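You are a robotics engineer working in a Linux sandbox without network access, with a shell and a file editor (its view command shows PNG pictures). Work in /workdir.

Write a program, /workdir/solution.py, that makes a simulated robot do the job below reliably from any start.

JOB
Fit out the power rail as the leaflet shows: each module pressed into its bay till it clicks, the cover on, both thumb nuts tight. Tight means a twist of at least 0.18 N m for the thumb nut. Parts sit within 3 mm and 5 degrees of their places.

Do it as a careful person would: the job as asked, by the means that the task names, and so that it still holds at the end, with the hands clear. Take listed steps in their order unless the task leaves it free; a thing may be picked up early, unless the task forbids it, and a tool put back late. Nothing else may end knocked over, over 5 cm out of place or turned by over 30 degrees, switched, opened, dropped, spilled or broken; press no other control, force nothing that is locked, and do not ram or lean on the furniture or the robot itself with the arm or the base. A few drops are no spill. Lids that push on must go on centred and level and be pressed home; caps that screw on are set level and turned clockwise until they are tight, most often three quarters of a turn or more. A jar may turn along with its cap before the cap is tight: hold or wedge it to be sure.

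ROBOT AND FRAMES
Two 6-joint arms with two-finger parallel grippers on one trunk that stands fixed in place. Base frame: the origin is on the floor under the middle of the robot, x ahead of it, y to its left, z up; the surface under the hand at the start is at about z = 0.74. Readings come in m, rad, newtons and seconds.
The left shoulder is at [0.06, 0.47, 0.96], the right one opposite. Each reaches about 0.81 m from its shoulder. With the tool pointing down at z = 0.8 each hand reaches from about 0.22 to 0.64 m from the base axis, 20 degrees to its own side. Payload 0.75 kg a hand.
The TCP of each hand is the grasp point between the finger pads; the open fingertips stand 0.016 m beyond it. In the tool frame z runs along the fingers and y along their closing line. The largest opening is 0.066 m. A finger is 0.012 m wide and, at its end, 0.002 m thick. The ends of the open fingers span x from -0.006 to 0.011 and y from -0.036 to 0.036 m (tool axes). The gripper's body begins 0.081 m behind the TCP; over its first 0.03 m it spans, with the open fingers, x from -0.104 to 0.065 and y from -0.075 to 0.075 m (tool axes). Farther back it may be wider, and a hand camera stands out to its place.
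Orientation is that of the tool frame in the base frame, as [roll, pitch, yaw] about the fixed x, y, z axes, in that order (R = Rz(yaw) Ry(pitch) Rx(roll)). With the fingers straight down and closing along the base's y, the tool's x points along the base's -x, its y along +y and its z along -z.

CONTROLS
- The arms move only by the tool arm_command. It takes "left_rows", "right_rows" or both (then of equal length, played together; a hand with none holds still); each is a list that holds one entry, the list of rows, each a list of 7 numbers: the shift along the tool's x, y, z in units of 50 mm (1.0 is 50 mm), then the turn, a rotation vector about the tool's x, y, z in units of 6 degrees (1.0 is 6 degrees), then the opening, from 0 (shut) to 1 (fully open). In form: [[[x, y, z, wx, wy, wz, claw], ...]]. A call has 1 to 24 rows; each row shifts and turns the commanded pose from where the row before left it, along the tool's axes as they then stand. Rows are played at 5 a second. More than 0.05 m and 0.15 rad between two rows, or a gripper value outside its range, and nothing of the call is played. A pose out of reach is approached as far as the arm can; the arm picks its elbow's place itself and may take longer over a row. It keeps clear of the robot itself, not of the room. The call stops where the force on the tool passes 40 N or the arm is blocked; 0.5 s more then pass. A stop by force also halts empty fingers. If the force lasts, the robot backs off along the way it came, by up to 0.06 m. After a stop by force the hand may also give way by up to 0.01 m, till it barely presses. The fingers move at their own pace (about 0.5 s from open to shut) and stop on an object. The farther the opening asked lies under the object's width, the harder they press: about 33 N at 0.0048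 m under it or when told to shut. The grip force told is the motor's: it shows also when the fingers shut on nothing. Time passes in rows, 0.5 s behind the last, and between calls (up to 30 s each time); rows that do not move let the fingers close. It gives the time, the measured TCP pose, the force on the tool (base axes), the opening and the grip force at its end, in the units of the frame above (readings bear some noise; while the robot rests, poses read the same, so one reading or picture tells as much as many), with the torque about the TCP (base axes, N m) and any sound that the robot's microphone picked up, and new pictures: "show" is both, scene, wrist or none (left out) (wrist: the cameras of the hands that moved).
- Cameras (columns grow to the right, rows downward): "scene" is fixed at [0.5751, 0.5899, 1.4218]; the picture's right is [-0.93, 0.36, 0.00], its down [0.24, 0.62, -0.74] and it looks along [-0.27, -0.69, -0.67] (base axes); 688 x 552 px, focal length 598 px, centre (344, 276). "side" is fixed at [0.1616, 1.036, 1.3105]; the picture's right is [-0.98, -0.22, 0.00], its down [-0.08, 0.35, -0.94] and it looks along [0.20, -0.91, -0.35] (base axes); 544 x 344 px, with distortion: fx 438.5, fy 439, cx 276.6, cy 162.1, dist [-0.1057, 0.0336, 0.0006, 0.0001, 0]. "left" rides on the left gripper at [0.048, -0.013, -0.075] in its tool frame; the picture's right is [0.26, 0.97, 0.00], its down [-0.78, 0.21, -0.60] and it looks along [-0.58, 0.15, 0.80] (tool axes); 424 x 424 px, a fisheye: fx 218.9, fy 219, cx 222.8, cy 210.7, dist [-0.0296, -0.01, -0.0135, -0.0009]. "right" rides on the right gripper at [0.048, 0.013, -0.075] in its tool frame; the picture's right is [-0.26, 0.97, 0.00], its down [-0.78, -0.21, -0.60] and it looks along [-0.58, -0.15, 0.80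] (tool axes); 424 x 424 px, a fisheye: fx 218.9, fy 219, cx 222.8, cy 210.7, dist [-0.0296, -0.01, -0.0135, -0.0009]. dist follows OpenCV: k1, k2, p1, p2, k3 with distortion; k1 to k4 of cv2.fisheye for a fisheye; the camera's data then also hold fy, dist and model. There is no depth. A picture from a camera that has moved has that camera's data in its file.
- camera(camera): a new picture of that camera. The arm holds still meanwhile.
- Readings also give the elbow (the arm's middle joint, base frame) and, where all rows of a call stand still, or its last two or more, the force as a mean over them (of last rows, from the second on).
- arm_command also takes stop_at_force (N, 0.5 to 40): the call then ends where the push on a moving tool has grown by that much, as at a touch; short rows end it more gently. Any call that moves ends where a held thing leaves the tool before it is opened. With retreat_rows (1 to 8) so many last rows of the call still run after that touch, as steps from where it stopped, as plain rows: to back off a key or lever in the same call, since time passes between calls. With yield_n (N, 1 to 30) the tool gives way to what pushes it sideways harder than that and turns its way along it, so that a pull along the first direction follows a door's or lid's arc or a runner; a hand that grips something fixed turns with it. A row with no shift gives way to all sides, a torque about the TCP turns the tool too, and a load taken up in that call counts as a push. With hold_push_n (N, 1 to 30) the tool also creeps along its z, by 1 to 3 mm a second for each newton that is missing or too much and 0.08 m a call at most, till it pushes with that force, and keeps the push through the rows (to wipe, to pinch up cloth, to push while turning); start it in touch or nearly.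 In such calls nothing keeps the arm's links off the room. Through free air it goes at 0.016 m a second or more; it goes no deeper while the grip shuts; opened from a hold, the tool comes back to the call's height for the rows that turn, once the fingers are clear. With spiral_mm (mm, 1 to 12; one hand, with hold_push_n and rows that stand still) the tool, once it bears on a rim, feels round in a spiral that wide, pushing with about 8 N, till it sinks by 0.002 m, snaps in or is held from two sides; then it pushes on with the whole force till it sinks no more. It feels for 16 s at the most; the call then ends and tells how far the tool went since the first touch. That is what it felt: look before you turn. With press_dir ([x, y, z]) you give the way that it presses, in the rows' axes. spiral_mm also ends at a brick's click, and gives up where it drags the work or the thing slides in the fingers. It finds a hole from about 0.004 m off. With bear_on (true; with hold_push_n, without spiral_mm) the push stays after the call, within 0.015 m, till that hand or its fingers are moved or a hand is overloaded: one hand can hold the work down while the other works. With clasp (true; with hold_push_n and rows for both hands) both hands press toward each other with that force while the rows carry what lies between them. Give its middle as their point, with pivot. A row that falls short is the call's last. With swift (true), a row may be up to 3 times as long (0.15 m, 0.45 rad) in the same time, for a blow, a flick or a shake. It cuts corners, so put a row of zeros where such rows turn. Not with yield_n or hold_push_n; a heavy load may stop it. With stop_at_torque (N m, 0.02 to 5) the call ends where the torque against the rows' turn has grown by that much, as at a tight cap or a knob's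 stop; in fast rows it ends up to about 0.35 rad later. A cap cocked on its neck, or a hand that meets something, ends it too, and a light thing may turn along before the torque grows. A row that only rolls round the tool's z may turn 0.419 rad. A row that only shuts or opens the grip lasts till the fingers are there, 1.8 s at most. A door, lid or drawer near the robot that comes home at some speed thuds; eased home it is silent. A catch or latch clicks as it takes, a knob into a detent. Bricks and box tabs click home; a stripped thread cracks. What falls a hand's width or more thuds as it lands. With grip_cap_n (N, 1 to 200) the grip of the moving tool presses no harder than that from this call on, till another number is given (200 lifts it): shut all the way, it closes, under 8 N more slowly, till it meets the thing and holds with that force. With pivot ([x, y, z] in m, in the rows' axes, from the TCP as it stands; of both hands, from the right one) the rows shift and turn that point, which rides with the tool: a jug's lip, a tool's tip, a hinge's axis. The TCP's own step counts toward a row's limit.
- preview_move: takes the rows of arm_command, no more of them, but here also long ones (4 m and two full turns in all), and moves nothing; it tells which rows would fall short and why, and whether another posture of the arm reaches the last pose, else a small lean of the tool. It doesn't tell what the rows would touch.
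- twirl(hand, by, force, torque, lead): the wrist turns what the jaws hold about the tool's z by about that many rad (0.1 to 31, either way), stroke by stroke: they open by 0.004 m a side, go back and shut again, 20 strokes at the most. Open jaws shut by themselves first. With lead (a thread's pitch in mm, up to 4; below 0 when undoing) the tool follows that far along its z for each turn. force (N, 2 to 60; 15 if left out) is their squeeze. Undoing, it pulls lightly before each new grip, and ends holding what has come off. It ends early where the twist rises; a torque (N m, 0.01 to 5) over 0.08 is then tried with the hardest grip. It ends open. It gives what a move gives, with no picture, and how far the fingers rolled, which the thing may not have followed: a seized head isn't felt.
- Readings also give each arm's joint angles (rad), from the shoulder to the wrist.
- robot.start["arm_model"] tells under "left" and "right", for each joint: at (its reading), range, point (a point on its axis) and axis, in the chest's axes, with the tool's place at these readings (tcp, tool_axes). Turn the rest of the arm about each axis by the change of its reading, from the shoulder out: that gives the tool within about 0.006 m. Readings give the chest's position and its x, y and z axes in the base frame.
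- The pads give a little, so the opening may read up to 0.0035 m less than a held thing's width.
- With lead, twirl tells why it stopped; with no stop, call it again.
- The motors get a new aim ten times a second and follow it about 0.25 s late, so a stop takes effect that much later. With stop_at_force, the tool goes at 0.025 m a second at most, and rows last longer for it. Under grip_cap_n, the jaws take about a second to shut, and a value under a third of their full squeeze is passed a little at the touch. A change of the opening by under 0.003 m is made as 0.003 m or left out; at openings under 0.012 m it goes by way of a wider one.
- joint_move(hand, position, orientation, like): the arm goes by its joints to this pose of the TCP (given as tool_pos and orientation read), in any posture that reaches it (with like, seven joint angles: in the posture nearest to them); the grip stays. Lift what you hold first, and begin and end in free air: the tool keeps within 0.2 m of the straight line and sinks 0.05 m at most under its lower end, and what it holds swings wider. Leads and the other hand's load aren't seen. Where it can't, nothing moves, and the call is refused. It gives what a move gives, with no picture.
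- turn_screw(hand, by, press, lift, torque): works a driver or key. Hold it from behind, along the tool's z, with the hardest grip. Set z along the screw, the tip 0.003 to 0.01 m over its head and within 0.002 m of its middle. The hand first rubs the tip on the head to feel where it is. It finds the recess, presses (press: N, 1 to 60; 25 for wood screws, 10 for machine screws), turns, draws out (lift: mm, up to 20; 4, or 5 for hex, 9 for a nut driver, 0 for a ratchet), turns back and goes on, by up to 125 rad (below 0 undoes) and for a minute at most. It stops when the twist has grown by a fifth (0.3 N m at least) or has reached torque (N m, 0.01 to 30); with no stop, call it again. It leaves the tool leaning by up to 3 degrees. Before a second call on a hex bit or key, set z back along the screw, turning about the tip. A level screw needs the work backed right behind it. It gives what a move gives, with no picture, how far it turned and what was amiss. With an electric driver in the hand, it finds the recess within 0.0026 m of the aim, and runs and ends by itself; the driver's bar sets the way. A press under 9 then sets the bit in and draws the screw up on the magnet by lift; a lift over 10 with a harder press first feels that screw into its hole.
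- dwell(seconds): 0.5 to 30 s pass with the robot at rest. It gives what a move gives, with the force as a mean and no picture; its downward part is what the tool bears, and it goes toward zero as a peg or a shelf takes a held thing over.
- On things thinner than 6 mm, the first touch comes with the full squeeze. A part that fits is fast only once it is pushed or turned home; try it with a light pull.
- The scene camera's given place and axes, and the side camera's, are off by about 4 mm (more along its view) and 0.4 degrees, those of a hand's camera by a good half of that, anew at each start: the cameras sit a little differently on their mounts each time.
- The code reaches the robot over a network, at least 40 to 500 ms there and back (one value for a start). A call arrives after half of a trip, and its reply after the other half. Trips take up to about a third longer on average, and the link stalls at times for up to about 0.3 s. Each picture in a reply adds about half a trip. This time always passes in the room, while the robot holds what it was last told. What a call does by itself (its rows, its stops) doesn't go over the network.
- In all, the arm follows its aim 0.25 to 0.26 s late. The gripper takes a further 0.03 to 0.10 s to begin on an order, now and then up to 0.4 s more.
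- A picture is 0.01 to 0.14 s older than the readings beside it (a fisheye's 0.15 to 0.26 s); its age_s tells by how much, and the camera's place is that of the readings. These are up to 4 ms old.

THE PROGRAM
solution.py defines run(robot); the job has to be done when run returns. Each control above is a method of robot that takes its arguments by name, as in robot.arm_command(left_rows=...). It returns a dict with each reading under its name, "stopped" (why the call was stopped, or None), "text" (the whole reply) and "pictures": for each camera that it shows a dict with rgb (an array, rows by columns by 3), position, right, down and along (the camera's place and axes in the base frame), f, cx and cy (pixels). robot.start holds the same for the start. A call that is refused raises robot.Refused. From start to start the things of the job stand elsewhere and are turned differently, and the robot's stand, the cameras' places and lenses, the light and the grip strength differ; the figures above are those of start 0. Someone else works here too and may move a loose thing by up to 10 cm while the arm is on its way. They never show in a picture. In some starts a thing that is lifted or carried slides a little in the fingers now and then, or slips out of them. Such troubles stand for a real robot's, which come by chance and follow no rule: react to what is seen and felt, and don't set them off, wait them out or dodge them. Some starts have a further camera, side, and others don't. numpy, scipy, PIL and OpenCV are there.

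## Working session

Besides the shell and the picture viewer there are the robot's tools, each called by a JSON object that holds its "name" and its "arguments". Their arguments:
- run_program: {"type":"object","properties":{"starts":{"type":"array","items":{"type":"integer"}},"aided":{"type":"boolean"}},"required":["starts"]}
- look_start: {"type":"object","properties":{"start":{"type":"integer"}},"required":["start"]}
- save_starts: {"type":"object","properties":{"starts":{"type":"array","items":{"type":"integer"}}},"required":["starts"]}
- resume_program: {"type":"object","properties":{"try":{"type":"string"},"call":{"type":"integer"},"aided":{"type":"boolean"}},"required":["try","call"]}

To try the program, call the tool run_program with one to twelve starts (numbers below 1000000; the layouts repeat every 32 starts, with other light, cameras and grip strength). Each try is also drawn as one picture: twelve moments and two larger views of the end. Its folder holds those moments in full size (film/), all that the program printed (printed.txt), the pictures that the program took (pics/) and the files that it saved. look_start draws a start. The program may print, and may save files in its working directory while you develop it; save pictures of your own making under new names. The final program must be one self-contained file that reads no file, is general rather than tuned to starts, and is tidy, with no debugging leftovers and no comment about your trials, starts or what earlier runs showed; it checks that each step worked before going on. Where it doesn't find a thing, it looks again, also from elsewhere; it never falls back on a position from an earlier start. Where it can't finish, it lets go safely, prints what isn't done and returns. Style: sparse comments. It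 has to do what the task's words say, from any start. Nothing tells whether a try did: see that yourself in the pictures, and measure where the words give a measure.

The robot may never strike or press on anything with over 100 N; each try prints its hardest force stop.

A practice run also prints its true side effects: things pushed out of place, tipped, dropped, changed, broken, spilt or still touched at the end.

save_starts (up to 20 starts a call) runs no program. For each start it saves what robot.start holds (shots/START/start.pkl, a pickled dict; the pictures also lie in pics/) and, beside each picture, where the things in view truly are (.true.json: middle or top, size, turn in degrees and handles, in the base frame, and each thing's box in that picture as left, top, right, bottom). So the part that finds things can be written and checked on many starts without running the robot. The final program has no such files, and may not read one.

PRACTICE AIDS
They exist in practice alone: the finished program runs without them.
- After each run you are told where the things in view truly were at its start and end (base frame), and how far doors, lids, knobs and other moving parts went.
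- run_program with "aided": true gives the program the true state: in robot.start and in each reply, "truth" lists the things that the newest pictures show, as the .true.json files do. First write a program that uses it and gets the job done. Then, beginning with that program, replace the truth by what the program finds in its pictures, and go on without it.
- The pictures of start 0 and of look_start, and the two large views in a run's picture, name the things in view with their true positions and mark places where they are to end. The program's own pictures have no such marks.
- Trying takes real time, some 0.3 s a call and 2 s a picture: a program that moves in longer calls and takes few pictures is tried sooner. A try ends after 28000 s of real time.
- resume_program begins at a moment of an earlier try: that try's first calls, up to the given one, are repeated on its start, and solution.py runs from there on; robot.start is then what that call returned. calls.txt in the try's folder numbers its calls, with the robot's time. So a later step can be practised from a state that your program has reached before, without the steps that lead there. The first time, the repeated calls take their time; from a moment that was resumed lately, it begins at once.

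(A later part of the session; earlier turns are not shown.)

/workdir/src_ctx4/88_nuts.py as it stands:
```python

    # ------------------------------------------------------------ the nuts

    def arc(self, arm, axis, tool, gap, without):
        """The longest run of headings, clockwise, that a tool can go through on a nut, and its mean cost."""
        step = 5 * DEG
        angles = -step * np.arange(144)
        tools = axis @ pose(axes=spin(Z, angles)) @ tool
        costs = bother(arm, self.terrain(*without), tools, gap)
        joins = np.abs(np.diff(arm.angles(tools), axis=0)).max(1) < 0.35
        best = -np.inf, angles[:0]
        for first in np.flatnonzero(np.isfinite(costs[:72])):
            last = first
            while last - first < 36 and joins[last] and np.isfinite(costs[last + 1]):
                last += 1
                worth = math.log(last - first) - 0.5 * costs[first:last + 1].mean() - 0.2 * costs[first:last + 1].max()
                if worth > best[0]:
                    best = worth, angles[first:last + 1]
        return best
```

```bash
cd /workdir && cat build.sh && cat exp/n6.py && wc -l src/* && cat src/00_head.py src/50_arm.py
```

```text
#!/bin/bash
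# build.sh [experiment]  : dev build;  build.sh final : final build
cd /workdir
if [ "$1" = final ]; then cat src/*.py | python3 strip.py > solution.py; else cat src/*.py $1 dev.py > solution.py; fi
python3 -m py_compile solution.py && wc -l solution.py
def run(robot):
    b = restore(Fitter, robot, '015_start4/ck_cover.pkl')
    b.rail.T = shifted(b.rail.T, -Y * 3.9 * MM); b.move_rail(b.rail.T)
    b.parts[5].T = None
    b.attempt(b.fit_cover)
    b.attempt(b.prepare)
    checkpoint(b, 'ready')
    for stud in STUDS[::-1]:
        b.attempt(b.fit_nut, stud)
        checkpoint(b, f'nut{stud:.0f}')
    b.stand_back()
  105 src/00_head.py
   45 src/10_kin.py
  140 src/20_cam.py
  142 src/30_fit.py
  168 src/40_parts.py
  179 src/50_arm.py
   63 src/60_terrain.py
  217 src/65_sight.py
  195 src/70_bench.py
   84 src/75_plan.py
  152 src/80_handle.py
  180 src/85_job.py
  104 src/87_cover.py
  138 src/88_nuts.py
   68 src/90_run.py
 1980 total
"""Fits out the power rail: four modules, the cover and two thumb nuts."""
import copy
import itertools
import math

import cv2
import numpy as np
from scipy.optimize import least_squares
from scipy.spatial.transform import Rotation

X, Y, Z = np.eye(3)
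MM = 0.001
DEG = math.pi / 180
SIDES = (-1, 1)
random = np.random.default_rng(0)


class Trouble(Exception):
    """A step did not work."""


# ---------------------------------------------------------------- poses (4 x 4, single or stacked)

def norm(v):
    return np.sqrt(np.einsum("...i,...i", v, v))


def unit(v):
    return v / norm(v)[..., None]


def rot(vector):
    vector = np.asarray(vector, float)
    return Rotation.from_rotvec(vector.reshape(-1, 3)).as_matrix().reshape(*vector.shape, 3)


def spin(axis, angle):
    return rot(np.multiply.outer(angle, axis))


def rotvec(T):
    return Rotation.from_matrix(T[..., :3, :3].reshape(-1, 3, 3)).as_rotvec().reshape(*T.shape[:-2], 3)


def pose(position=(0, 0, 0), axes=np.eye(3)):
    T = np.zeros(np.broadcast_shapes(np.shape(position)[:-1], axes.shape[:-2]) + (4, 4))
    T[..., :3, :3], T[..., :3, 3], T[..., 3, 3] = axes, position, 1
    return T


def place(T):
    return T[..., :3, 3]


def inv(T):
    back = T[..., :3, :3].swapaxes(-1, -2)
    return pose(-(back @ T[..., :3, 3:])[..., 0], back)


def apply(T, points):
    points = np.asarray(points, float)
    return points @ T[..., :3, :3].swapaxes(-1, -2) + (place(T) if points.ndim == 1 else place(T)[..., None, :])


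def shifted(T, by):
    return pose(place(T) + by, T[..., :3, :3])


def turned(T, vector, about):
    return pose(about, rot(vector)) @ shifted(T, -about)


def nudged(T, step):
    return pose(place(T) + step[..., :3], rot(step[..., 3:]) @ T[..., :3, :3])


def offset(T, origin):
    return np.concatenate([place(T) - place(origin), rotvec(T @ inv(origin))], -1)


def apart(A, B):
    step = offset(A, B)
    return norm(step[..., :3]), norm(step[..., 3:])


def between(A, B, shares):
    return nudged(A, np.multiply.outer(shares, offset(B, A)))


def leeway(shift, turn):
    """Six numbers from mm and degrees, each given once or for every axis."""
    return np.concatenate([np.ones(3) * shift * MM, np.ones(3) * turn * DEG])


def tool_axes(heading, lean):
    """Fingers point down and lean towards the heading; the camera is on the rear side."""
    return spin(Z, heading) @ spin(Y, math.pi - lean)


def tilt(T):
    return np.arccos(np.clip(T[..., 2, 2], -1, 1))


def level(T):
    return pose(place(T), spin(Z, np.arctan2(T[..., 1, 0], T[..., 0, 0])))


# ---------------------------------------------------------------- moving an arm

class Arm:
    """One arm. The poses it takes and tells are true ones: the errors of its readings are taken out."""

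    STRETCH = 0.597
    STIFFNESS = np.array([500, 295, 450, 200, 190, 100])
    STILL = np.array([0.5, 0.5, 0.8, 2.5, 2.0, 3.0]) * 1e-3

    def __init__(self, robot, side):
        self.robot, self.side = robot, side
        self.outward = 1 if side == "left" else -1
        self.chain = Chain(robot.start, side)
        self.reply = robot.start
        self.command = self.reading()
        self.claw = min(self.gap / WIDEST, 1.0)
        self.errors = np.zeros(6)
        self.mount = inv(self.command) @ Picture(robot.start["pictures"][side]).T
        # How far each joint rests from its aim after moving up and after moving down its range.
        self.lag = np.array([[-2.5, -6, -8, -4, 1, -3], [2.5, 36, 2, 3, 8, 4]]) * 1e-3
        self.load = self.grip = None

    def reading(self):
        axes = Rotation.from_euler("xyz", self.reply[self.side + "_orientation"]).as_matrix()
        return pose(self.reply[self.side + "_tool_pos"], axes)

    @property
    def T(self):
        return self.chain.forward(self.chain.inverse(self.reading()) + self.errors)

    @property
    def gap(self):
        return self.reply[self.side + "_finger_gap"]

    @property
    def force(self):
        return np.array(self.reply.get(self.side + "_mean force", self.reply[self.side + "_contact_force"]))

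    def angles(self, T):
        return self.chain.inverse(T) - self.errors

    def strain(self, T):
        """Zero for a comfortable pose, infinite for one that is out of reach."""
        q = self.angles(T)
        stretch = norm(self.chain.wrist(T))
        margin = np.minimum(q - self.chain.limits[0], self.chain.limits[1] - q).min(-1)
        ahead = self.chain.wrist(T)[..., 0]
        possible = (stretch < self.STRETCH - 0.004) & (stretch > 0.2) & (margin > 0.04) & (q[..., 4] > 0.3) & (ahead > 0.1)
        effort = (np.maximum(stretch - 0.56, 0) / 0.04) ** 2 + np.maximum(0.6 - q[..., 4], 0) + np.maximum(0.25 - margin, 0)
        return np.where(possible, effort, np.inf)

    def within_reach(self, T):
        wrist = self.chain.wrist(T)
        spare = np.sqrt(np.maximum(self.STRETCH ** 2 - wrist[..., 2] ** 2, 0)) - norm(wrist[..., :2])
        return shifted(T, unit(wrist * [1, 1, 0]) * np.minimum(spare, 0)[..., None])

    def lag_scale(self, T):
        """The shoulder's friction grows with the arm's overhang."""
        scale = np.ones((2, 6))
        scale[1, 1] = norm((place(T) - self.chain.shoulder)[:2]) / 0.6
        return scale

    def send(self, aims, rest=1, **options):
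        """Plays commanded poses as they are. Tells whether the call ran to its end."""
        rows = []
        for aim in aims:
            distance, angle = apart(aim, self.command)
            count = max(1, math.ceil(distance / 0.048), math.ceil(angle / 0.145))
            for point in between(self.command, aim, np.arange(1, count + 1) / count):
                step = inv(self.command) @ point
                rows.append([*(place(step) / 0.05).tolist(), *(rotvec(step) / (6 * DEG)).tolist(), self.claw])
                self.command = point
        rows += [[0.0] * 6 + [self.claw]] * rest
        self.heard = ""
        for first in range(0, len(rows), 24):
            self.reply = self.robot.arm_command(**{self.side + "_rows": [rows[first:first + 24]]}, **options)
            self.heard += self.reply["text"]
            if self.reply["stopped"]:
                self.command = self.reading()
            if self.load and self.gap < 8 * MM:
                part, self.load = self.load, None
                part.T = self.T @ self.grip
                raise Trouble(f"the {part.name} slipped out")
            if self.reply["stopped"]:
                return False
        return True

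    def follow(self, path, free=True, **options):
        """Goes through true poses, aiming past each by the joints' friction."""
        q, lag = self.chain.inverse(self.reading()), self.lag * self.lag_scale(self.T)
        aim = np.clip(self.chain.inverse(self.command), q - lag.max(0), q - lag.min(0))
        began, falling, aims = q, np.zeros(6, int), []
        for T in self.within_reach(np.reshape(path, (-1, 4, 4))):
            goal = self.angles(T)
            moves = np.abs(goal - q) > self.STILL
            falling = np.where(moves, goal < q, falling)
            aim = np.where(moves, goal - np.choose(falling, self.lag * self.lag_scale(T)), aim)
            q = np.where(moves, goal, q)
            aims.append(self.chain.forward(aim))
        if not self.send(aims, **options):
            return False
        if free:
            scale = self.lag_scale(self.T)
            rests = self.chain.inverse(self.reading()) - aim
            surprise = (rests - np.choose(falling, self.lag * scale)) * (np.abs(q - began) > 2 * self.STILL)
            if np.abs(surprise).max() > 0.045:
                self.command = self.chain.forward(aim + surprise)
            else:
                joints = falling, np.arange(6)
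                self.lag[joints] += 0.5 * surprise / scale[joints]
        return True

    def line(self, A, B, step=12 * MM):
        distance, angle = apart(A, B)
        count = max(1, math.ceil(distance / step), math.ceil(angle / 0.12))
        return between(A, B, np.arange(1, count + 1) / count)

    def sweep(self, A, B):
        """From A to B by the joints, never lower than the straight line."""
        a, b = self.chain.inverse(A), self.chain.inverse(B)
        count = max(1, math.ceil(np.abs(b - a).max() / 0.12), math.ceil(apart(A, B)[0] / 0.035))
        shares = np.arange(1, count + 1) / count
        path = self.chain.forward(a + np.outer(shares, b - a))
        path[:, 2, 3] = np.maximum(path[:, 2, 3], A[2, 3] + shares * (B[2, 3] - A[2, 3]))
        return self.within_reach(path)

    def go(self, T, step=12 * MM, **options):
        return self.follow(self.line(self.T, T, step), **options)

    def settle(self, T, tolerance=0.7 * MM, tries=3):
        """Corrects the last millimetres. The wrist moves in jerks, so it is left alone where it can be."""
        for _ in range(tries):
            miss = offset(T, self.T)
            if norm(miss[3:]) > 0.6 * DEG:
                self.go(T)
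            elif norm(miss[:3]) > tolerance:
                q = self.chain.inverse(self.T)
                J = self.chain.jacobian(q)[:3, :3]
                q[:3] += J.T @ np.linalg.solve(J @ J.T + 0.08 ** 2 * np.eye(3), miss[:3])
                self.follow(self.chain.forward(q))

    def bear(self, path, force, point, **options):
        """Goes through poses in touch with something, aiming past them so that the joints' springs
        exert a force at a point of the tool. The shoulder keeps bearing down throughout."""
        path = self.within_reach(np.reshape(path, (-1, 4, 4)))
        q, falling, aims = self.chain.inverse(self.reading()), None, []
        for T, load in zip(path, np.broadcast_to(force, (len(path), 3))):
            goal = self.angles(T)
            torques = self.chain.jacobian(goal).T @ np.concatenate([load, np.cross(T[:3, :3] @ point, load)])
            moves = np.abs(goal - q) > 2 * self.STILL
            falling = np.where(moves, goal < q, torques < 0 if falling is None else falling) & (np.arange(6) != 1)
            q = np.where(moves, goal, q)
            aims.append(self.chain.forward(goal + torques / self.STIFFNESS - np.choose(falling, self.lag * self.lag_scale(T))))
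        return self.send(aims, **options)

    def open(self, gap):
        self.claw = float(np.clip(gap / WIDEST, 0, 1))
        self.send([], rest=3)

    def shoot(self):
        """A new picture, with its true place and with the fingers masked."""
        picture = Picture(self.robot.camera(camera=self.side)["pictures"][self.side])
        picture.angles, picture.tool = self.chain.inverse(self.reading()), self.T
        picture.T = picture.tool @ self.mount
        for solid in both_fingers(BLADE, self.gap) + both_fingers(KNUCKLE, self.gap):
            picture.blank(apply(picture.tool, solid))
        picture.mask[370:] = 0
        return picture

    def find_mount(self):
        """Finds where the camera really sits from where it sees the open fingers."""
        picture = Picture(self.robot.camera(camera=self.side)["pictures"][self.side])
        picture.T = self.mount
        guesses = nudged(np.eye(4), random.normal(size=(1500, 6)) * leeway(2.5, 0.15))
        fit = search([picture], finger_shape(self.gap), guesses, leeway(1, 0.05), finalists=3)
        if fit.score > 0.5:
            self.mount = inv(fit.T) @ self.mount
```

```bash
cd /workdir && cat src/88_nuts.py src/90_run.py src/87_cover.py
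```

```text
    # ------------------------------------------------------------ the nuts

    SPREAD = 42 * MM
    TORQUES = (0.15, 0.22, 0.28, 0.28)

    def make_room(self, nut):
        """Moves a nut that could not well be taken once the rail is full."""
        found = apply(inv(self.rail.T), nut.centre)
        if abs(found[0]) > 0.2 or abs(found[1]) > 0.1:
            return
        self.find(nut)
        goal = self.rail.T @ pose(np.array([STUDS[int(found[0] > 0)], 0, STUD_TOP]) * MM)
        self.rail.shape = CLOSED
        later = Plan(self, nut, goal)
        self.rail.shape = RAIL
        if later.first_grasp()[0] > Plan(self, nut, goal).first_grasp()[0] + 0.9:
            arm, _ = self.take(nut, goal)
            self.put_down(arm, later.best_rest(arm)[1])

    def arc(self, arm, terrain, axis, tool):
        """The best clockwise run of the tool round an upright axis: its worth, first heading and span."""
        step = 5 * DEG
        tools = axis @ pose(axes=spin(Z, -step * np.arange(108))) @ tool
        costs = bother(arm, terrain, tools, self.SPREAD) + 1.5 * (norm(arm.chain.wrist(tools)) > 0.585)
        costs[1:][np.abs(np.diff(arm.angles(tools), axis=0)).max(1) > 0.35] = np.inf
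        runs = [(first, costs[first:first + count]) for first in range(72) for count in range(1, 35)]
        return max((math.log(len(run)) - 0.5 * run.mean() - 0.3 * run.max(), -step * first, step * (len(run) - 1))
                   for first, run in runs)

    def stroke(self, arm, centre, span, torque):
        """Turns the gripped nut clockwise. Tells whether the twist reached the torque."""
        angles = np.linspace(0, -span, math.ceil(span / 0.14) + 1)
        path = turned(arm.T, np.outer(angles, Z), centre)
        arm.bear(path, -1.5 * Z, apply(inv(arm.T), centre), stop_at_torque=torque)
        return "torque" in (arm.reply["stopped"] or "")

    def feel_onto_stud(self, arm, top):
        """Lowers the held nut onto the stud's top, circling till it sinks. Tells whether it did."""
        def tool(height, aside=0.0):
            return shifted(top, (Z * height + aside) * MM) @ inv(arm.grip)

        arm.go(tool(3), 4 * MM)
        arm.settle(tool(3), 0.6 * MM, 2)
        note("   start", offset(arm.T, tool(0)) * U, arm.force)  # DEV
        ring = spin(Z, np.arange(11) * math.pi / 4)[..., 0]
        for path in (arm.line(arm.T, tool(-3), 1.5 * MM), *([tool(-3, radius * way) for way in ring] for radius in (1.0, 2.0))):
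            arm.bear([*path, tool(-3)], -1.5 * Z, place(arm.grip))
            note("   feel", offset(arm.T, tool(0)) * U, arm.force)  # DEV
            if arm.T[2, 3] < tool(-1.8)[2, 3]:
                return True
        return False

    def start_nut(self, nut, home):
        """Sets the nut on its stud and gives it a first turn."""
        top = shifted(home, Z * (STUD_TOP * MM - home[2, 3]))
        arm = self.fetch(nut, self.rail.T @ top)
        _, heading, span = self.arc(arm, self.terrain(), self.rail.T @ top, inv(arm.grip))
        note("first arc", heading / DEG, span / DEG, "lean", 180 - tilt(arm.grip) / DEG)  # DEV
        top = top @ pose(axes=spin(Z, heading))
        self.travel(arm, self.rail.T @ shifted(top, Z * 12 * MM) @ inv(arm.grip))
        for _ in range(4):
            self.feel_onto_stud(arm, self.measure(arm) @ top)
            rail = self.measure(arm)
            miss = place(inv(rail) @ arm.T @ arm.grip) - place(top)
            note("   on stud", miss * 1e3, tilt(arm.T @ arm.grip) / DEG)  # DEV
            if miss[2] < -1.5 * MM and norm(miss[:2]) < 2 * MM:
                break
            arm.go(shifted(arm.T, Z * 10 * MM), 3 * MM, free=False)
        else:
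            raise Trouble("the thumb nut does not go onto its stud")
        upright = rail @ shifted(top, Z * miss[2])
        arm.bear(upright @ inv(arm.grip), -1.5 * Z, place(arm.grip))
        arm.load, nut.T, nut.seat = None, upright, shifted(top, Z * miss[2])
        self.stroke(arm, nut.centre, span, self.TORQUES[0])
        arm.open(self.SPREAD)
        arm.go(shifted(arm.T, Z * 25 * MM))

    def height_on_stud(self, arm, nut, home):
        """How far the nut stands above the cover."""
        picture = arm.shoot()
        rail = self.find_rail(picture)
        others = self.things(nut)
        fit = refit(picture, NUT, rail @ nut.seat, leeway((1, 1, 1.5), 2), others)
        miss = place(inv(rail) @ fit.T) - place(home)
        note("nut", fit.score, fit.count, miss * 1e3, tilt(inv(rail) @ fit.T) / DEG)  # DEV
        keep(picture, nut, fit, others, "nut")  # DEV
        if fit.score < 0.4 or norm(miss[:2]) > 3 * MM:
            raise Trouble("the thumb nut is not on its stud")
        nut.seat = shifted(home, Z * max(miss[2], 0))
        nut.T = pose(place(fit.T), self.rail.T[:3, :3])
        return miss[2]

    def screw_down(self, nut, home):
        """Runs the nut down stroke by stroke, then tightens it in short strokes to one torque after the other."""
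        terrain, tools = self.terrain(nut), shifted(nut.grasps()[0], Z * MM)
        tools = tools[(tools[:, 0, 2] > -0.01) & (tools[:, 2, 2] < -0.7)]
        choices = [(self.arc(arm, terrain, self.rail.T @ home, tool), arm, tool) for arm in self.arms for tool in tools]
        (_, heading, span), arm, tool = max(choices, key=lambda choice: choice[0])
        note("arc", arm.side, heading / DEG, span / DEG, "lean", 180 - tilt(tool) / DEG)  # DEV
        if span < 15 * DEG:
            raise Trouble("no hand can turn the thumb nut")

        def around(turn, lift):
            return pose(place(nut.T) + Z * lift * MM, self.rail.T[:3, :3] @ spin(Z, heading - turn)) @ tool

        self.take_turn(arm)
        arm.open(self.SPREAD)
        self.travel(arm, around(0, 20))
        reached = slips = 0
        for _ in range(math.ceil(9 * 2 * math.pi / span) + 12):
            height = self.height_on_stud(arm, nut, home)
            arm.go(around(0, 0), 4 * MM)
            arm.settle(around(0, 0), 2.2 * MM, 2)
            note("   at", offset(arm.T, around(0, 0)) * U)  # DEV
            arm.open(0)
            if abs(arm.gap - nut.width + 1.5 * MM) > 2.5 * MM:
                arm.open(self.SPREAD)
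                raise Trouble("the thumb nut cannot be gripped")
            began = arm.T
            stopped = self.stroke(arm, nut.centre, min(span, 50 * DEG) if reached else span, self.TORQUES[reached])
            turn = apart(arm.T, began)[1]
            note("   stroke", self.TORQUES[reached], stopped, turn / DEG, offset(arm.T, around(turn, 0))[:3] * 1e3, arm.gap * 1e3)  # DEV
            reached += stopped and height < 1.5 * MM
            slips += reached > 1 and not stopped
            arm.open(self.SPREAD)
            if reached == len(self.TORQUES) or slips == 4:
                arm.go(shifted(arm.T, Z * 25 * MM))
                return
            arm.follow(around(np.linspace(turn, 0, math.ceil(turn / 0.14) + 1), 6))
        raise Trouble("the thumb nut does not come tight")

    def fit_nut(self, stud):
        home = pose(np.array([stud, 0, BLOCK + COVER_TOP]) * MM)
        nut = self.part_for("thumb nut", home)
        if not self.sits(nut, home):
            self.start_nut(nut, home)
        self.screw_down(nut, home)

    # ------------------------------------------------------------ going on after trouble

    def withdraw(self):
        """Lifts the hands and puts down what they hold."""
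        for arm in self.arms:
            if arm.T[2, 3] < BOARD_TOP + 0.12:
                arm.go(shifted(arm.T, Z * 40 * MM), 8 * MM, free=False)
            if arm.load:
                self.put_aside(arm)
            arm.open(max(arm.gap, self.SPREAD))

    def attempt(self, step, *arguments):
        for tries_left in range(7, -1, -1):
            try:
                if tries_left < 7:
                    self.withdraw()
                    self.look_at_rail()
                return step(*arguments)
            except Trouble as trouble:
                note("TROUBLE", trouble)  # DEV
                if not tries_left:
                    raise
                print(f"Trying again, as {trouble}.")

    def prepare(self):
        for part in self.parts:
            if part.T is None:
                self.seek(part)
        for part in self.parts:
            if isinstance(part, Nut):
                self.make_room(part)

    def stand_back(self):
        """Leaves the hands empty and clear. What cannot be put aside is lowered till it touches."""
        try:
            self.withdraw()
        except Trouble:
            for arm in self.arms:
                if arm.load:
                    arm.load = None
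                    arm.go(shifted(arm.T, Z * (BOARD_TOP + 10 * MM - arm.T[2, 3])), 6 * MM, free=False, stop_at_force=12)
                    arm.open(WIDEST)
                    arm.go(shifted(arm.T, Z * 60 * MM))
        for arm in self.arms if self.leaflet else ():
            self.park(arm)


def run(robot):
    fitter = Fitter(robot)
    todo = [(f"the {colour} module of bay {k + 1}", fitter.fit_module, colour, BAYS[k]) for k, colour in enumerate(ORDER)]
    todo += [("the cover", fitter.fit_cover), ("the left thumb nut", fitter.fit_nut, STUDS[0]),
             ("the right thumb nut", fitter.fit_nut, STUDS[1])]
    try:
        fitter.survey()
        fitter.attempt(fitter.prepare)
        checkpoint(fitter, "survey")  # DEV
        while todo:
            fitter.attempt(*todo[0][1:])
            todo.pop(0)
            checkpoint(fitter, f"done{7 - len(todo)}")  # DEV
        print("The modules are home, the cover is on and both thumb nuts are tight.")
    except (Trouble, robot.Refused) as trouble:
        print(f"Stopped, as {trouble}. Not done: {', '.join(step[0] for step in todo)}.")
    try:
        fitter.stand_back()
    except (Trouble, robot.Refused) as trouble:
        print(f"The hands are not back at rest, as {trouble}.")

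    # ------------------------------------------------------------ the cover

    def take_cover(self):
        cover = self.cover
        tools, price = cover.grasps()
        for _ in range(4):
            terrain, choices = self.terrain(), []
            for arm, end, turn in itertools.product(self.arms, (np.eye(4), HALF_TURN), (np.eye(4), HALF_TURN)):
                goal = self.rail.T @ shifted(turn, Z * STUD_TOP * MM)
                cost = (bother(arm, terrain, shifted(cover.T @ end @ tools, Z * 3 * MM), cover.opening) + price
                        + bother(arm, terrain, goal @ tools, cover.width + 4 * MM) + 3 * apart(cover.T @ end, goal)[1])
                choices.append((cost.min(), arm, cover.T @ end, tools[cost.argmin()], turn))
            cost, arm, cover.T, tool, turn = min(choices, key=lambda choice: choice[0])
            note("cover plan", arm.side, cost, 180 - tilt(tool) / DEG)  # DEV
            if not np.isfinite(cost):
                raise Trouble("no hand can take the cover")
            if self.pick(arm, cover, cover.T @ tool):
                return arm, turn
        raise Trouble("the cover cannot be taken")

    def thread_cover(self, arm, turn):
        """Lowers the held end over its stud, then swings the far end to and fro till it sinks over the other."""
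        holes = np.outer(STUDS, X * MM)
        rail, near = self.measure(arm) @ turn, apply(arm.grip, holes[0])

        def tool(height, far, yaw=0.0, aside=0.0):
            slope = (height - far) / (STUDS[1] - STUDS[0])
            cover = shifted(turned(np.eye(4), Y * slope + Z * yaw * DEG, holes[0]), (Z * height + aside) * MM)
            return rail @ cover @ inv(arm.grip)

        def heights():
            return apply(inv(rail) @ arm.T @ arm.grip, holes)[:, 2] / MM

        def bear(marks, force):
            marks = [arm.T] + marks
            arm.bear(np.concatenate([arm.line(a, b, 1.5 * MM) for a, b in zip(marks, marks[1:])]), -force * Z, near)
            note("   cover", (apply(inv(rail) @ arm.T @ arm.grip, holes) - holes) * 1e3, arm.force)  # DEV

        arm.go(tool(STUD_TOP + 3, STUD_TOP + 10), 6 * MM)
        arm.settle(tool(STUD_TOP + 3, STUD_TOP + 10), 0.6 * MM, 2)
        note("   start", (apply(inv(rail) @ arm.T @ arm.grip, holes) - holes) * 1e3, arm.force)  # DEV
        bear([tool(STUD_TOP - 4, STUD_TOP + 5)], 0.5)
        for radius in (1.2, 2.2):
            if heights()[0] > STUD_TOP - 2.5:
                bear([tool(STUD_TOP - 3, STUD_TOP + 6, 0, radius * way) for way in spin(Z, np.arange(9) * math.pi / 4)[..., 0]], 1.5)
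        if heights()[0] > STUD_TOP - 2.5:
            return False
        low = STUD_TOP - 6
        for sweep in (0.8, 1.6):
            bear([tool(low, STUD_TOP + 2 - k, sweep * math.sin(k * math.pi / 4) * min(1, 2.5 - k / 4)) for k in range(9)], 1.0)
            self.check_grip(arm, arm.shoot())
            note("   heights", heights())  # DEV
            if heights()[1] < STUD_TOP - 3:
                return True
        return False

    def put_cover_on(self):
        arm, turn = self.take_cover()
        for _ in range(4):
            self.travel(arm, self.rail.T @ shifted(turn, Z * (STUD_TOP + 35) * MM) @ inv(arm.grip))
            if self.thread_cover(arm, turn):
                self.let_go(arm, self.cover.width + 5 * MM)
                self.cover.seat = pose(Z * BLOCK * MM)
                self.move_rail(self.rail.T)
                return
            arm.go(shifted(arm.T, Z * 20 * MM), 4 * MM, free=False)
        raise Trouble("the cover does not go over the studs")

    def cover_ends(self):
        """How far the cover's holes are from their places on the rail."""
        home, holes = self.rail.T @ pose(Z * BLOCK * MM), np.outer(STUDS, X * MM)
        picture = self.view(self.nearest_arm(place(home)), place(home), 0.18, 0, 40 * DEG, self.things())
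        if picture is None:
            raise Trouble("the cover cannot be seen")
        others = self.things(self.cover)
        fit = refit(picture, COVER, shifted(home, Z * 3 * MM), leeway((2, 2, 5), (2, 1, 0.6)), others)
        keep(picture, self.cover, fit, others, "seat")  # DEV
        ends = apply(inv(home) @ fit.T, holes) - holes
        note("cover seat", fit.score, fit.count, ends * 1e3)  # DEV
        if fit.score < 0.4:
            raise Trouble("the cover is not on the rail")
        self.cover.T = fit.T
        return ends

    def fit_cover(self):
        cover = self.cover
        if not self.sits(cover, pose(Z * BLOCK * MM)):
            self.put_cover_on()
        for _ in range(3):
            heights = self.cover_ends()[:, 2]
            if heights.max() < 3.5 * MM:
                self.rail.shape, self.parts = CLOSED, [part for part in self.parts if isinstance(part, Nut)]
                cover.T = cover.seat = None
                return
            point = apply(cover.T, np.array([0.86 * STUDS[heights.argmax()], 0, COVER_TOP]) * MM)
            arm, tool, corner = self.fingertips_on(point, 0.0, np.arange(70, 111, 10) * DEG)
            self.take_turn(arm)
            arm.open(0)
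            self.travel(arm, shifted(tool, Z * 10 * MM))
            arm.bear(arm.line(arm.T, shifted(tool, -Z * 5 * MM), 3 * MM), -5 * Z, corner)
            arm.go(shifted(tool, Z * 25 * MM), 6 * MM, free=False)
            arm.open(cover.opening)
        raise Trouble("the cover does not go right down")
```

{"name": "resume_program", "arguments": {"try": "015_start4", "call": 237, "aided": false}}

```text
start 4: the program ran to its end; ended at 2721 s after 1177 calls; force stops 0; side effects: none; picture: runs/022_start4/film.png
truly, at the start (base frame, m): rail cover middle [0.485, 0.015, 0.766], turned -90.0 degrees; red switch module middle [0.633, -0.204, 0.773], turned -12.0 degrees; white mains module middle [0.502, 0.24, 0.773], turned 7.0 degrees; white mains module middle [0.421, -0.252, 0.769], turned 162.0 degrees; blue charging module middle [0.416, 0.294, 0.769], turned 127.0 degrees; thumb nut middle [0.586, 0.339, 0.748], turned 163.0 degrees; thumb nut middle [0.506, -0.317, 0.753], turned 6.0 degrees; power rail board middle [0.543, 0.015, 0.751], turned -90.0 degrees; power rail middle [0.603, 0.015, 0.781], turned -90.0 degrees; filler cap middle [0.458, -0.392, 0.748], turned 90.0 degrees; gauge cap middle [0.533, -0.392, 0.766], turned 90.0 degrees; purple cutting middle [0.444, -0.472, 0.794], turned 170.0 degrees
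truly, at the end (base frame, m): rail cover middle [0.572, 0.02, 0.8], turned -93.0 degrees; red switch module middle [0.577, 0.096, 0.781], turned -93.0 degrees; white mains module middle [0.574, 0.045, 0.781], turned -93.0 degrees; white mains module middle [0.572, -0.006, 0.781], turned -93.0 degrees; blue charging module middle [0.569, -0.057, 0.781], turned -93.0 degrees; thumb nut middle [0.578, 0.143, 0.812], turned -34.0 degrees; thumb nut middle [0.566, -0.104, 0.812], turned -4.0 degrees; purple cutting middle [0.444, -0.472, 0.794], turned 170.0 degrees; filler cap middle [0.458, -0.392, 0.748], turned 90.0 degrees; green cutting middle [0.51, -0.472, 0.794], turned 90.0 degrees; gauge cap middle [0.533, -0.392, 0.766], turned 90.0 degrees; purple cutting middle [0.576, -0.472, 0.794], turned -110.0 degrees; cutting block middle [0.543, -0.472, 0.75], turned -90.0 degrees; green cutting middle [0.642, -0.472, 0.794], turned -30.0 degrees; propagator deck middle [0.438, -0.712, 0.753], turned -90.0 degrees; plant dome middle [0.633, -0.592, 0.786], turned 90.0 degrees
Trying again, as the thumb nut does not come tight.
Trying again, as the rail is not where it was.
Trying again, as the thumb nut does not come tight.
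Trying again, as the thumb nut does not come tight.
calls 1177 pictures 187 real 4211 in calls 4158 cpu 56 clock 2720.9
```

```bash
cd /workdir && cat src/60_terrain.py src/70_bench.py src/75_plan.py
```

```text
# ---------------------------------------------------------------- things and the room between them

class Thing:
    """Its seat is its pose on the rail, once it is there."""

    def __init__(self, name, shape, T):
        self.name, self.shape, self.T, self.seat = name, shape, T, None


class Terrain:
    """A height map of the table with what stands on it."""

    CELL = 2 * MM
    CORNER = np.array([0.0, -0.8])
    SIZE = (500, 800)

    def __init__(self, board, leaflet, things):
        cells = np.stack(np.meshgrid(*(np.arange(n) for n in self.SIZE), [0], indexing="ij"), -1)[:, :, 0]
        points = cells * self.CELL + [*self.CORNER, 0]
        along, back, _ = np.moveaxis(apply(inv(board), points), -1, 0)
        height = np.where(back < -0.175, -0.02, 0.01 * ((np.abs(along) < 0.31) & (np.abs(back) < 0.105)))
        height = np.where((np.abs(np.abs(along) - 0.1) < 0.006) & (np.abs(back + 0.058) < 0.035), 0.022, height)
        height = np.where(np.abs(along) > 0.385, np.where(np.abs(along) > 0.45, 0.12, 0.03), height)
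        along, back, _ = np.moveaxis(apply(inv(level(leaflet)), points), -1, 0)
        height = np.where((np.abs(along) < 0.218) & (back > -0.008), np.minimum(0.026 + 1.75 * back, 0.28), height)
        self.height = np.float32(board[2, 3] - 0.01 + height)
        for thing in things:
            for solid in thing.shape.solids():
                corners = apply(thing.T, solid)
                patch = np.zeros(self.SIZE, np.uint8)
                cv2.fillConvexPoly(patch, cv2.convexHull(self.cells(corners)[:, ::-1]), 1)
                self.height = np.maximum(self.height, patch * np.float32(corners[:, 2].max()))
        self.grown = {}

    def cells(self, points):
        cells = np.round((points[..., :2] - self.CORNER) / self.CELL).astype(np.int32)
        return np.clip(cells, 0, np.array(self.SIZE, np.int32) - 1)

    def top(self, points, margin):
        """The highest level within the margin of each point; with a margin below zero, the lowest."""
        radius = round(margin / self.CELL)
        if radius not in self.grown:
            disc = cv2.getStructuringElement(cv2.MORPH_ELLIPSE, (2 * abs(radius) + 1,) * 2)
            self.grown[radius] = (cv2.dilate if radius > 0 else cv2.erode)(self.height, disc)
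        cells = self.cells(points)
        return self.grown[radius][cells[..., 0], cells[..., 1]]

    def headroom(self, points, margin):
        return (points[..., 2] - self.top(points, margin)).min(-1)

    def clears(self, tools, gap, aside=0.0, above=0.0):
        """Whether the hand at each pose stays clear, with so much more to spare sideways and below."""
        blades = np.vstack(both_fingers(BLADE, gap))
        body = np.vstack(both_fingers(KNUCKLE, gap) + BODY)
        return ((self.headroom(apply(tools, blades), 2 * MM + aside) > 1.5 * MM + above)
                & (self.headroom(apply(tools, body), 6 * MM + aside) > 4 * MM + above))

    def open_between(self, eyes, target, keep_off):
        along = np.linspace(0, 1, 30)[:, None]
        near = target + unit(eyes - target) * keep_off
        return self.headroom(near[:, None] + along * (eyes - near)[:, None], 2 * MM) > 0


# ---------------------------------------------------------------- the bench

class Bench:
    """The two arms and what they know of the table."""

    # Views of an arm's half of the board: how far out and back, then distance, heading and lean.
    ROUND = ((0.08, 0.03, 0.2, 0, 35), (0.22, 0.03, 0.25, -70, 20), (0.25, -0.05, 0.25, -20, 0), (0.25, 0.06, 0.25, 35, 25))

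    def __init__(self, robot):
        self.arms = [Arm(robot, side) for side in ("left", "right")]
        self.rail = self.leaflet = self.board = None
        self.cover, self.parts = Cover(), []

    def things(self, *without):
        held = [arm.load for arm in self.arms]
        return [thing for thing in (self.rail, self.cover, self.leaflet, *self.parts)
                if thing.T is not None and thing not in without and thing not in held]

    def terrain(self, *without):
        return Terrain(self.board, self.leaflet.T, self.things(*without))

    def move_rail(self, T):
        self.rail.T = level(T)
        for thing in (self.cover, *self.parts):
            if thing.seat is not None:
                thing.T = self.rail.T @ thing.seat

    def travel(self, arm, goal):
        """Goes to a pose over everything, as low as is safe. An empty hand allows for parts that have been moved."""
        terrain, here, goal = self.terrain(), arm.T, arm.within_reach(goal)
        if not arm.load and apart(here, goal)[0] > 0.06:
            terrain.height = np.maximum(terrain.height, np.float32(BOARD_TOP + MODULE_TOP * MM))
        gap = max(arm.gap, arm.claw * WIDEST)
        for lift in np.arange(0, 0.3, 0.012):
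            height = min(here[2, 3], goal[2, 3]) + lift
            up, over = (arm.within_reach(shifted(T, Z * max(height - T[2, 3], 0))) for T in (here, goal))
            path = arm.sweep(up, over)
            check = np.concatenate([[up], path, nudged(path[:-1], offset(path[1:], path[:-1]) / 2)])
            clear = terrain.clears(check, gap, 12 * MM, 12 * MM).all()
            if clear and arm.load:
                corners = apply(check @ arm.grip, np.vstack(arm.load.shape.solids()))
                clear = terrain.headroom(corners, 20 * MM).min() > 14 * MM
            if clear:
                break
        else:
            raise Trouble(f"the {arm.side} hand has no clear way")
        rise = [*arm.line(here, up, 25 * MM), up] if apart(here, up)[0] > MM else []
        sink = [over, *arm.line(over, goal, 18 * MM)] if apart(over, goal)[0] > MM else []
        if not arm.follow([*rise, *path, *sink]):
            raise Trouble(f"the {arm.side} hand was stopped on its way")

    def park(self, arm):
        rest = pose([0.30, 0.40 * arm.outward, 0.97], tool_axes(0, 0))
        if apart(arm.T, rest)[0] > 0.03:
            self.travel(arm, rest)

    def take_turn(self, arm):
        """Gets the other arm out of the way."""
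        self.park(self.other(arm))

    def other(self, arm):
        return self.arms[arm is self.arms[0]]

    def nearest_arm(self, point):
        return min(self.arms, key=lambda arm: norm(point - arm.chain.shoulder))

    def view(self, arm, target, distance, heading, lean, without=()):
        """A picture of the target from about this distance and way, or None where the hand cannot get there."""
        headings, leans, distances = np.meshgrid(np.arange(-180, 180, 10) * DEG, np.arange(-20, 66, 7.5) * DEG,
                                                 distance * np.array([1, 1.25, 1.6]))
        headings, leans, distances = headings.ravel(), leans.ravel(), distances.ravel()
        axes = tool_axes(headings, leans)
        eyes = target - axes @ unit(Z - 0.12 * X) * distances[:, None]
        tools = pose(eyes - axes @ place(arm.mount), axes)
        terrain = self.terrain()
        cost = (0.3 * arm.strain(tools) + 1 - np.cos(headings - heading) + 2 * (leans - lean) ** 2
                + 0.5 * (distances / distance - 1))
        cost[~terrain.clears(tools, WIDEST, 12 * MM, 15 * MM)] = np.inf
        cost[~self.terrain(*without).open_between(eyes, target, 15 * MM)] = np.inf
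        if not np.isfinite(cost.min()):
            return None
        self.take_turn(arm)
        self.travel(arm, tools[cost.argmin()])
        return arm.shoot()

    def round_views(self):
        return [(arm, apply(self.board, [-arm.outward * out, back, 0.05]), distance, arm.outward * heading * DEG, lean * DEG)
                for arm in self.arms[::-1] for out, back, distance, heading, lean in self.ROUND]

    # ------------------------------------------------------------ the first look round

    def first_sight(self, arm):
        """Finds the kit in a picture, with the arm's errors still unknown."""
        for y, lean in ((0.17, 30), (0.2, 42), (0.14, 18)):
            arm.follow(arm.sweep(arm.T, pose([0.36, y * arm.outward, 0.99], tool_axes(0, lean * DEG))))
            picture = arm.shoot()
            count = 30000
            kits = pose(random.normal(size=(count, 3)) * [0.06, 0.075, 0.003] + [0.56, -0.03, BOARD_TOP],
                        spin(Z, random.normal(size=count) * 0.06 - math.pi / 2))
            if self.rail:
                kits = nudged(self.rail.T, random.normal(size=(count, 6)) * [0.02, 0.02, 0.003, 0, 0, 0.03])
            tools = arm.chain.forward(picture.angles + random.normal(size=(count, 6)) * [0.6, 0.6, 1, 2.5, 2, 2.5] * DEG)
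            fit = search([picture], KIT, picture.tool @ inv(tools) @ kits, leeway(3, 1), spreads=(6, 4, 3, 2), finalists=10)
            if fit.score > 0.45 and fit.count > 200:
                return picture, fit
        raise Trouble("the rail is not in sight")

    def calibrate(self, sights):
        """Finds the joints' errors and the kit's place that explain all sights of the kit."""
        arm, picture, fit = sights[0]
        kit = shifted(level(fit.T), Z * (BOARD_TOP - fit.T[2, 3]))
        slack = np.concatenate([[0.1, 0.1, 2 * MM, 0.002, 0.002, 0.3]] + [leeway(1e3 * 2.5 * DEG, 2.5)] * 2)
        weights = []
        for _, picture, fit in sights:
            spread = np.linalg.inv(fit.info + 1e-3 * np.eye(6)) + np.diag(leeway(0.7, 0.2) ** 2)
            weights.append(np.linalg.cholesky(np.linalg.inv(spread)).T)

        def misfit(x):
            errors = dict(zip(self.arms, x[6:].reshape(2, 6)))
            rows = [x / slack]
            for (arm, picture, fit), weight in zip(sights, weights):
                camera = arm.chain.forward(picture.angles + errors[arm]) @ arm.mount
                rows.append(weight @ offset(picture.T @ inv(camera) @ nudged(kit, x[:6]), fit.T))
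            return np.concatenate(rows)

        x = least_squares(misfit, np.zeros(18), x_scale=slack, loss="soft_l1", f_scale=2).x
        for arm, errors in zip(self.arms, x[6:].reshape(2, 6)):
            arm.errors = errors
        kit = nudged(kit, x[:6])
        self.rail, self.board = Thing("rail", RAIL, kit), kit @ pose(BOARD_AT)
        self.cover.T = kit @ pose(COVER_AT)

    def find_leaflet(self, sights):
        """Where it is not seen, it is taken to stand right behind the board."""
        for _, picture, fit in sights:
            picture.T, fit.T = self.rail.T @ inv(fit.T) @ picture.T, self.rail.T
        count = 4000
        guesses = self.board @ pose(random.uniform(-1, 1, (count, 3)) * [0.13, 0.06, 0] + [0, 0.17, -0.002],
                                    spin(Z, random.uniform(-0.25, 0.25, count)))
        fit = search([sight[1] for sight in sights[:2]], LEAFLET, guesses, leeway((5, 5, 1), (0.5, 0.2, 1)))
        self.leaflet = Thing("leaflet", LEAFLET, fit.T if fit.score > 0.3 else self.board @ pose(0.115 * Y))

    def survey(self):
        sights = []
        for arm in self.arms:
            arm.open(WIDEST)
            arm.find_mount()
        for arm in self.arms:
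            sights.append((arm, *self.first_sight(arm)))
            self.calibrate(sights)
        self.find_leaflet(sights)
        for arm, *way in self.round_views():
            picture = self.view(arm, *way, [self.rail])
            fit = picture and self.find_kit(picture, 2.0 / sum(sight[0] is arm for sight in sights))
            note("kit", arm.side, fit and fit.score, fit and fit.count)  # DEV
            if fit and fit.score > 0.5:
                sights.append((arm, picture, fit))
                self.calibrate(sights)
        self.find_leaflet(sights)
        pictures = [picture for _, picture, _ in sights]
        self.parts = [*(Module(colour) for colour in sorted(ORDER)), Nut(), Nut()]
        for part in self.parts:
            self.discover(part, pictures)

    def find_kit(self, picture, doubt):
        """Fits the kit to a picture from a camera that may be so many degrees off."""
        errors = nudged(picture.tool, random.normal(size=(3000, 6)) * leeway(1.5 * doubt, doubt))
        return search([picture], KIT, errors @ inv(picture.tool) @ self.rail.T, leeway(1.5, 0.6), finalists=4)

    def discover(self, part, pictures, heights=(0.0,), refuted=()):
        """Looks for a part anywhere in the pictures but at the refuted places. Tells whether it was found."""
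        others, terrain, found = self.things(part), self.terrain(part), []
        taken = [*refuted, *(other.centre for other in others if other in self.parts)]
        for height in heights:
            for centre in part.peaks(pictures, self.board, BOARD_TOP + part.middle[2] + height, terrain, others)[:4]:
                near = sorted((p for p in pictures if p.shows(centre)), key=lambda p: norm(place(p.T) - centre))[:3]
                if not near:
                    continue
                fit = part.locate(near, centre, others)
                contrast = part.contrast(near, fit.T)
                note(part.name, "candidate", centre * 1e3, len(near), fit.score, fit.count, contrast, show(fit.T, part))  # DEV
                centre = apply(fit.T, part.middle)
                free = terrain.headroom(centre[None], 0) > -12 * MM and all(norm(centre - at) > 15 * MM for at in taken)
                if fit.score > 0.33 and contrast > 0.08 and free:
                    found.append((fit.score + 0.4 * min(contrast, 0.9), fit.T))
                    if found[-1][0] > 0.75:
                        break
            if found:
                part.T, part.rib = max(found, key=lambda pair: pair[0])[1], 0.0
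                for picture in pictures:
                    part.weigh_rib(picture, others)
                return True
        return False


# ---------------------------------------------------------------- choosing grasps

def bother(arm, terrain, tools, gap):
    """What it costs to have the hand at each pose; infinite where it cannot be there."""
    cost = np.full(tools.shape[:-2], np.inf)
    fine = (tools[..., 2, 2] < -0.25) & (np.abs(tools[..., 2, 1]) < 0.45) & (norm(arm.chain.wrist(tools)) < arm.STRETCH)
    cost[fine] = arm.strain(tools[fine]) + 3 * tools[fine][:, 2, 1] ** 2
    for aside, above, penalty in ((0, 0, np.inf), (4 * MM, MM, 0.8), (10 * MM, MM, 0.2)):
        fine = np.isfinite(cost)
        cost[fine] += np.where(terrain.clears(tools[fine], gap, aside, above), 0, penalty)
    return cost


class Plan:
    """The cheapest way for a part to its goal. It may be put down and taken anew, also by the other hand."""

    REGRASP = 3.0

    def __init__(self, bench, part, goal):
        self.bench, self.part, self.goals = bench, part, part.alike(goal)
        self.terrain = bench.terrain(part)
        self.grasps, self.price = part.grasps()
        self.rests, self.groups, self.risk = self.resting_poses()
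        arrive = np.array([self.arrival(arm, self.grasps).min(0) for arm in bench.arms])
        self.holding, self.lying = arrive, np.full(len(self.risk), np.inf)
        if len(self.rests):
            costs = np.array([self.access(arm, self.rests, self.grasps) for arm in bench.arms])
            costs = np.minimum.reduceat(costs, np.unique(self.groups, return_index=True)[1], 1)
            for _ in range(4):
                self.lying = (costs + (self.holding + self.price)[:, None]).min((0, 2)) + self.risk + self.REGRASP
                self.holding = np.minimum(arrive, (costs + self.lying[:, None]).min(1))

    def resting_poses(self):
        """Poses on free, flat spots, in groups that look alike, and how risky each group is."""
        part, board, terrain = self.part, self.bench.board, self.terrain
        spots = apply(board, [[x * MM, y * MM, 0] for x in range(-260, 261, 40) for y in (-141, -65, -35, 1, 35, 65)])
        spots[:, 2] = terrain.top(spots, -0.55 * part.width)
        ways = [(axes, 0.0) for axes in board[:3, :3] @ spin(Z, part.rest_turns)]
        if part.T[2, 2] < -0.5:
            ways += [(yaw @ face, 1.0) for yaw in board[:3, :3] @ spin(Z, np.arange(0, 360, 30) * DEG) for face in part.sides]
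        rests, groups, risks = [], [], []
        for axes, way_risk in ways:
            outline = part.shape.edges[:, 0] @ axes.T
            poses = part.poses(spots * [1, 1, 0], axes)
            poses[:, 2, 3] = spots[:, 2] - outline[:, 2].min()
            tight, near = (terrain.top(place(poses)[:, None] + outline, margin).max(1) > spots[:, 2] + MM
                           for margin in (4 * MM, 14 * MM))
            risk = way_risk + 0.5 * near + 0.3 * (spots[:, 2] < BOARD_TOP - 5 * MM)
            for k in np.flatnonzero(~tight & (spots[:, 2] > BOARD_TOP - 20 * MM)):
                variants = part.alike(poses[k])[::18 if way_risk else 1]
                rests += list(variants)
                groups += [len(risks)] * len(variants)
                risks.append(risk[k])
        return np.array(rests), np.array(groups), np.array(risks)

    def access(self, arm, poses, tools):
        return bother(arm, self.terrain, poses[:, None] @ tools, self.part.opening)

    def arrival(self, arm, tools):
        return bother(arm, self.terrain, self.goals[:, None] @ tools, self.part.width + 2 * MM)

    def first_grasp(self):
        """The cost from where the part lies, the arm that is to take it there and its tool's pose."""
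        poses = self.part.alike(self.part.T)
        costs = np.array([self.access(arm, poses, self.grasps) for arm in self.bench.arms]) + (self.holding + self.price)[:, None]
        hand, variant, grasp = np.unravel_index(costs.argmin(), costs.shape)
        note("plan", self.part.name, self.bench.arms[hand].side, costs.min(), "lean", 180 - tilt(self.grasps[grasp]) / DEG, "closing", self.grasps[grasp][:3, 1], "rests", len(self.rests))  # DEV
        return costs.min(), self.bench.arms[hand], poses[variant] @ self.grasps[grasp]

    def best_rest(self, arm):
        """The cost by way of the best spot to put the held part down, and its pose there."""
        access = self.access(arm, self.rests, inv(arm.grip)[None])[:, 0]
        costs = access + np.minimum(self.lying, 100 + self.risk)[self.groups]
        if not np.isfinite(costs).any():
            return np.inf, None
        return costs.min(), self.rests[costs.argmin()]

    def arrives(self, arm):
        """Whether the held part should go straight to its goal."""
        cost = self.arrival(arm, inv(arm.grip)[None]).min()
        note("next", cost, self.best_rest(arm)[0])  # DEV
        return cost < self.best_rest(arm)[0]
```

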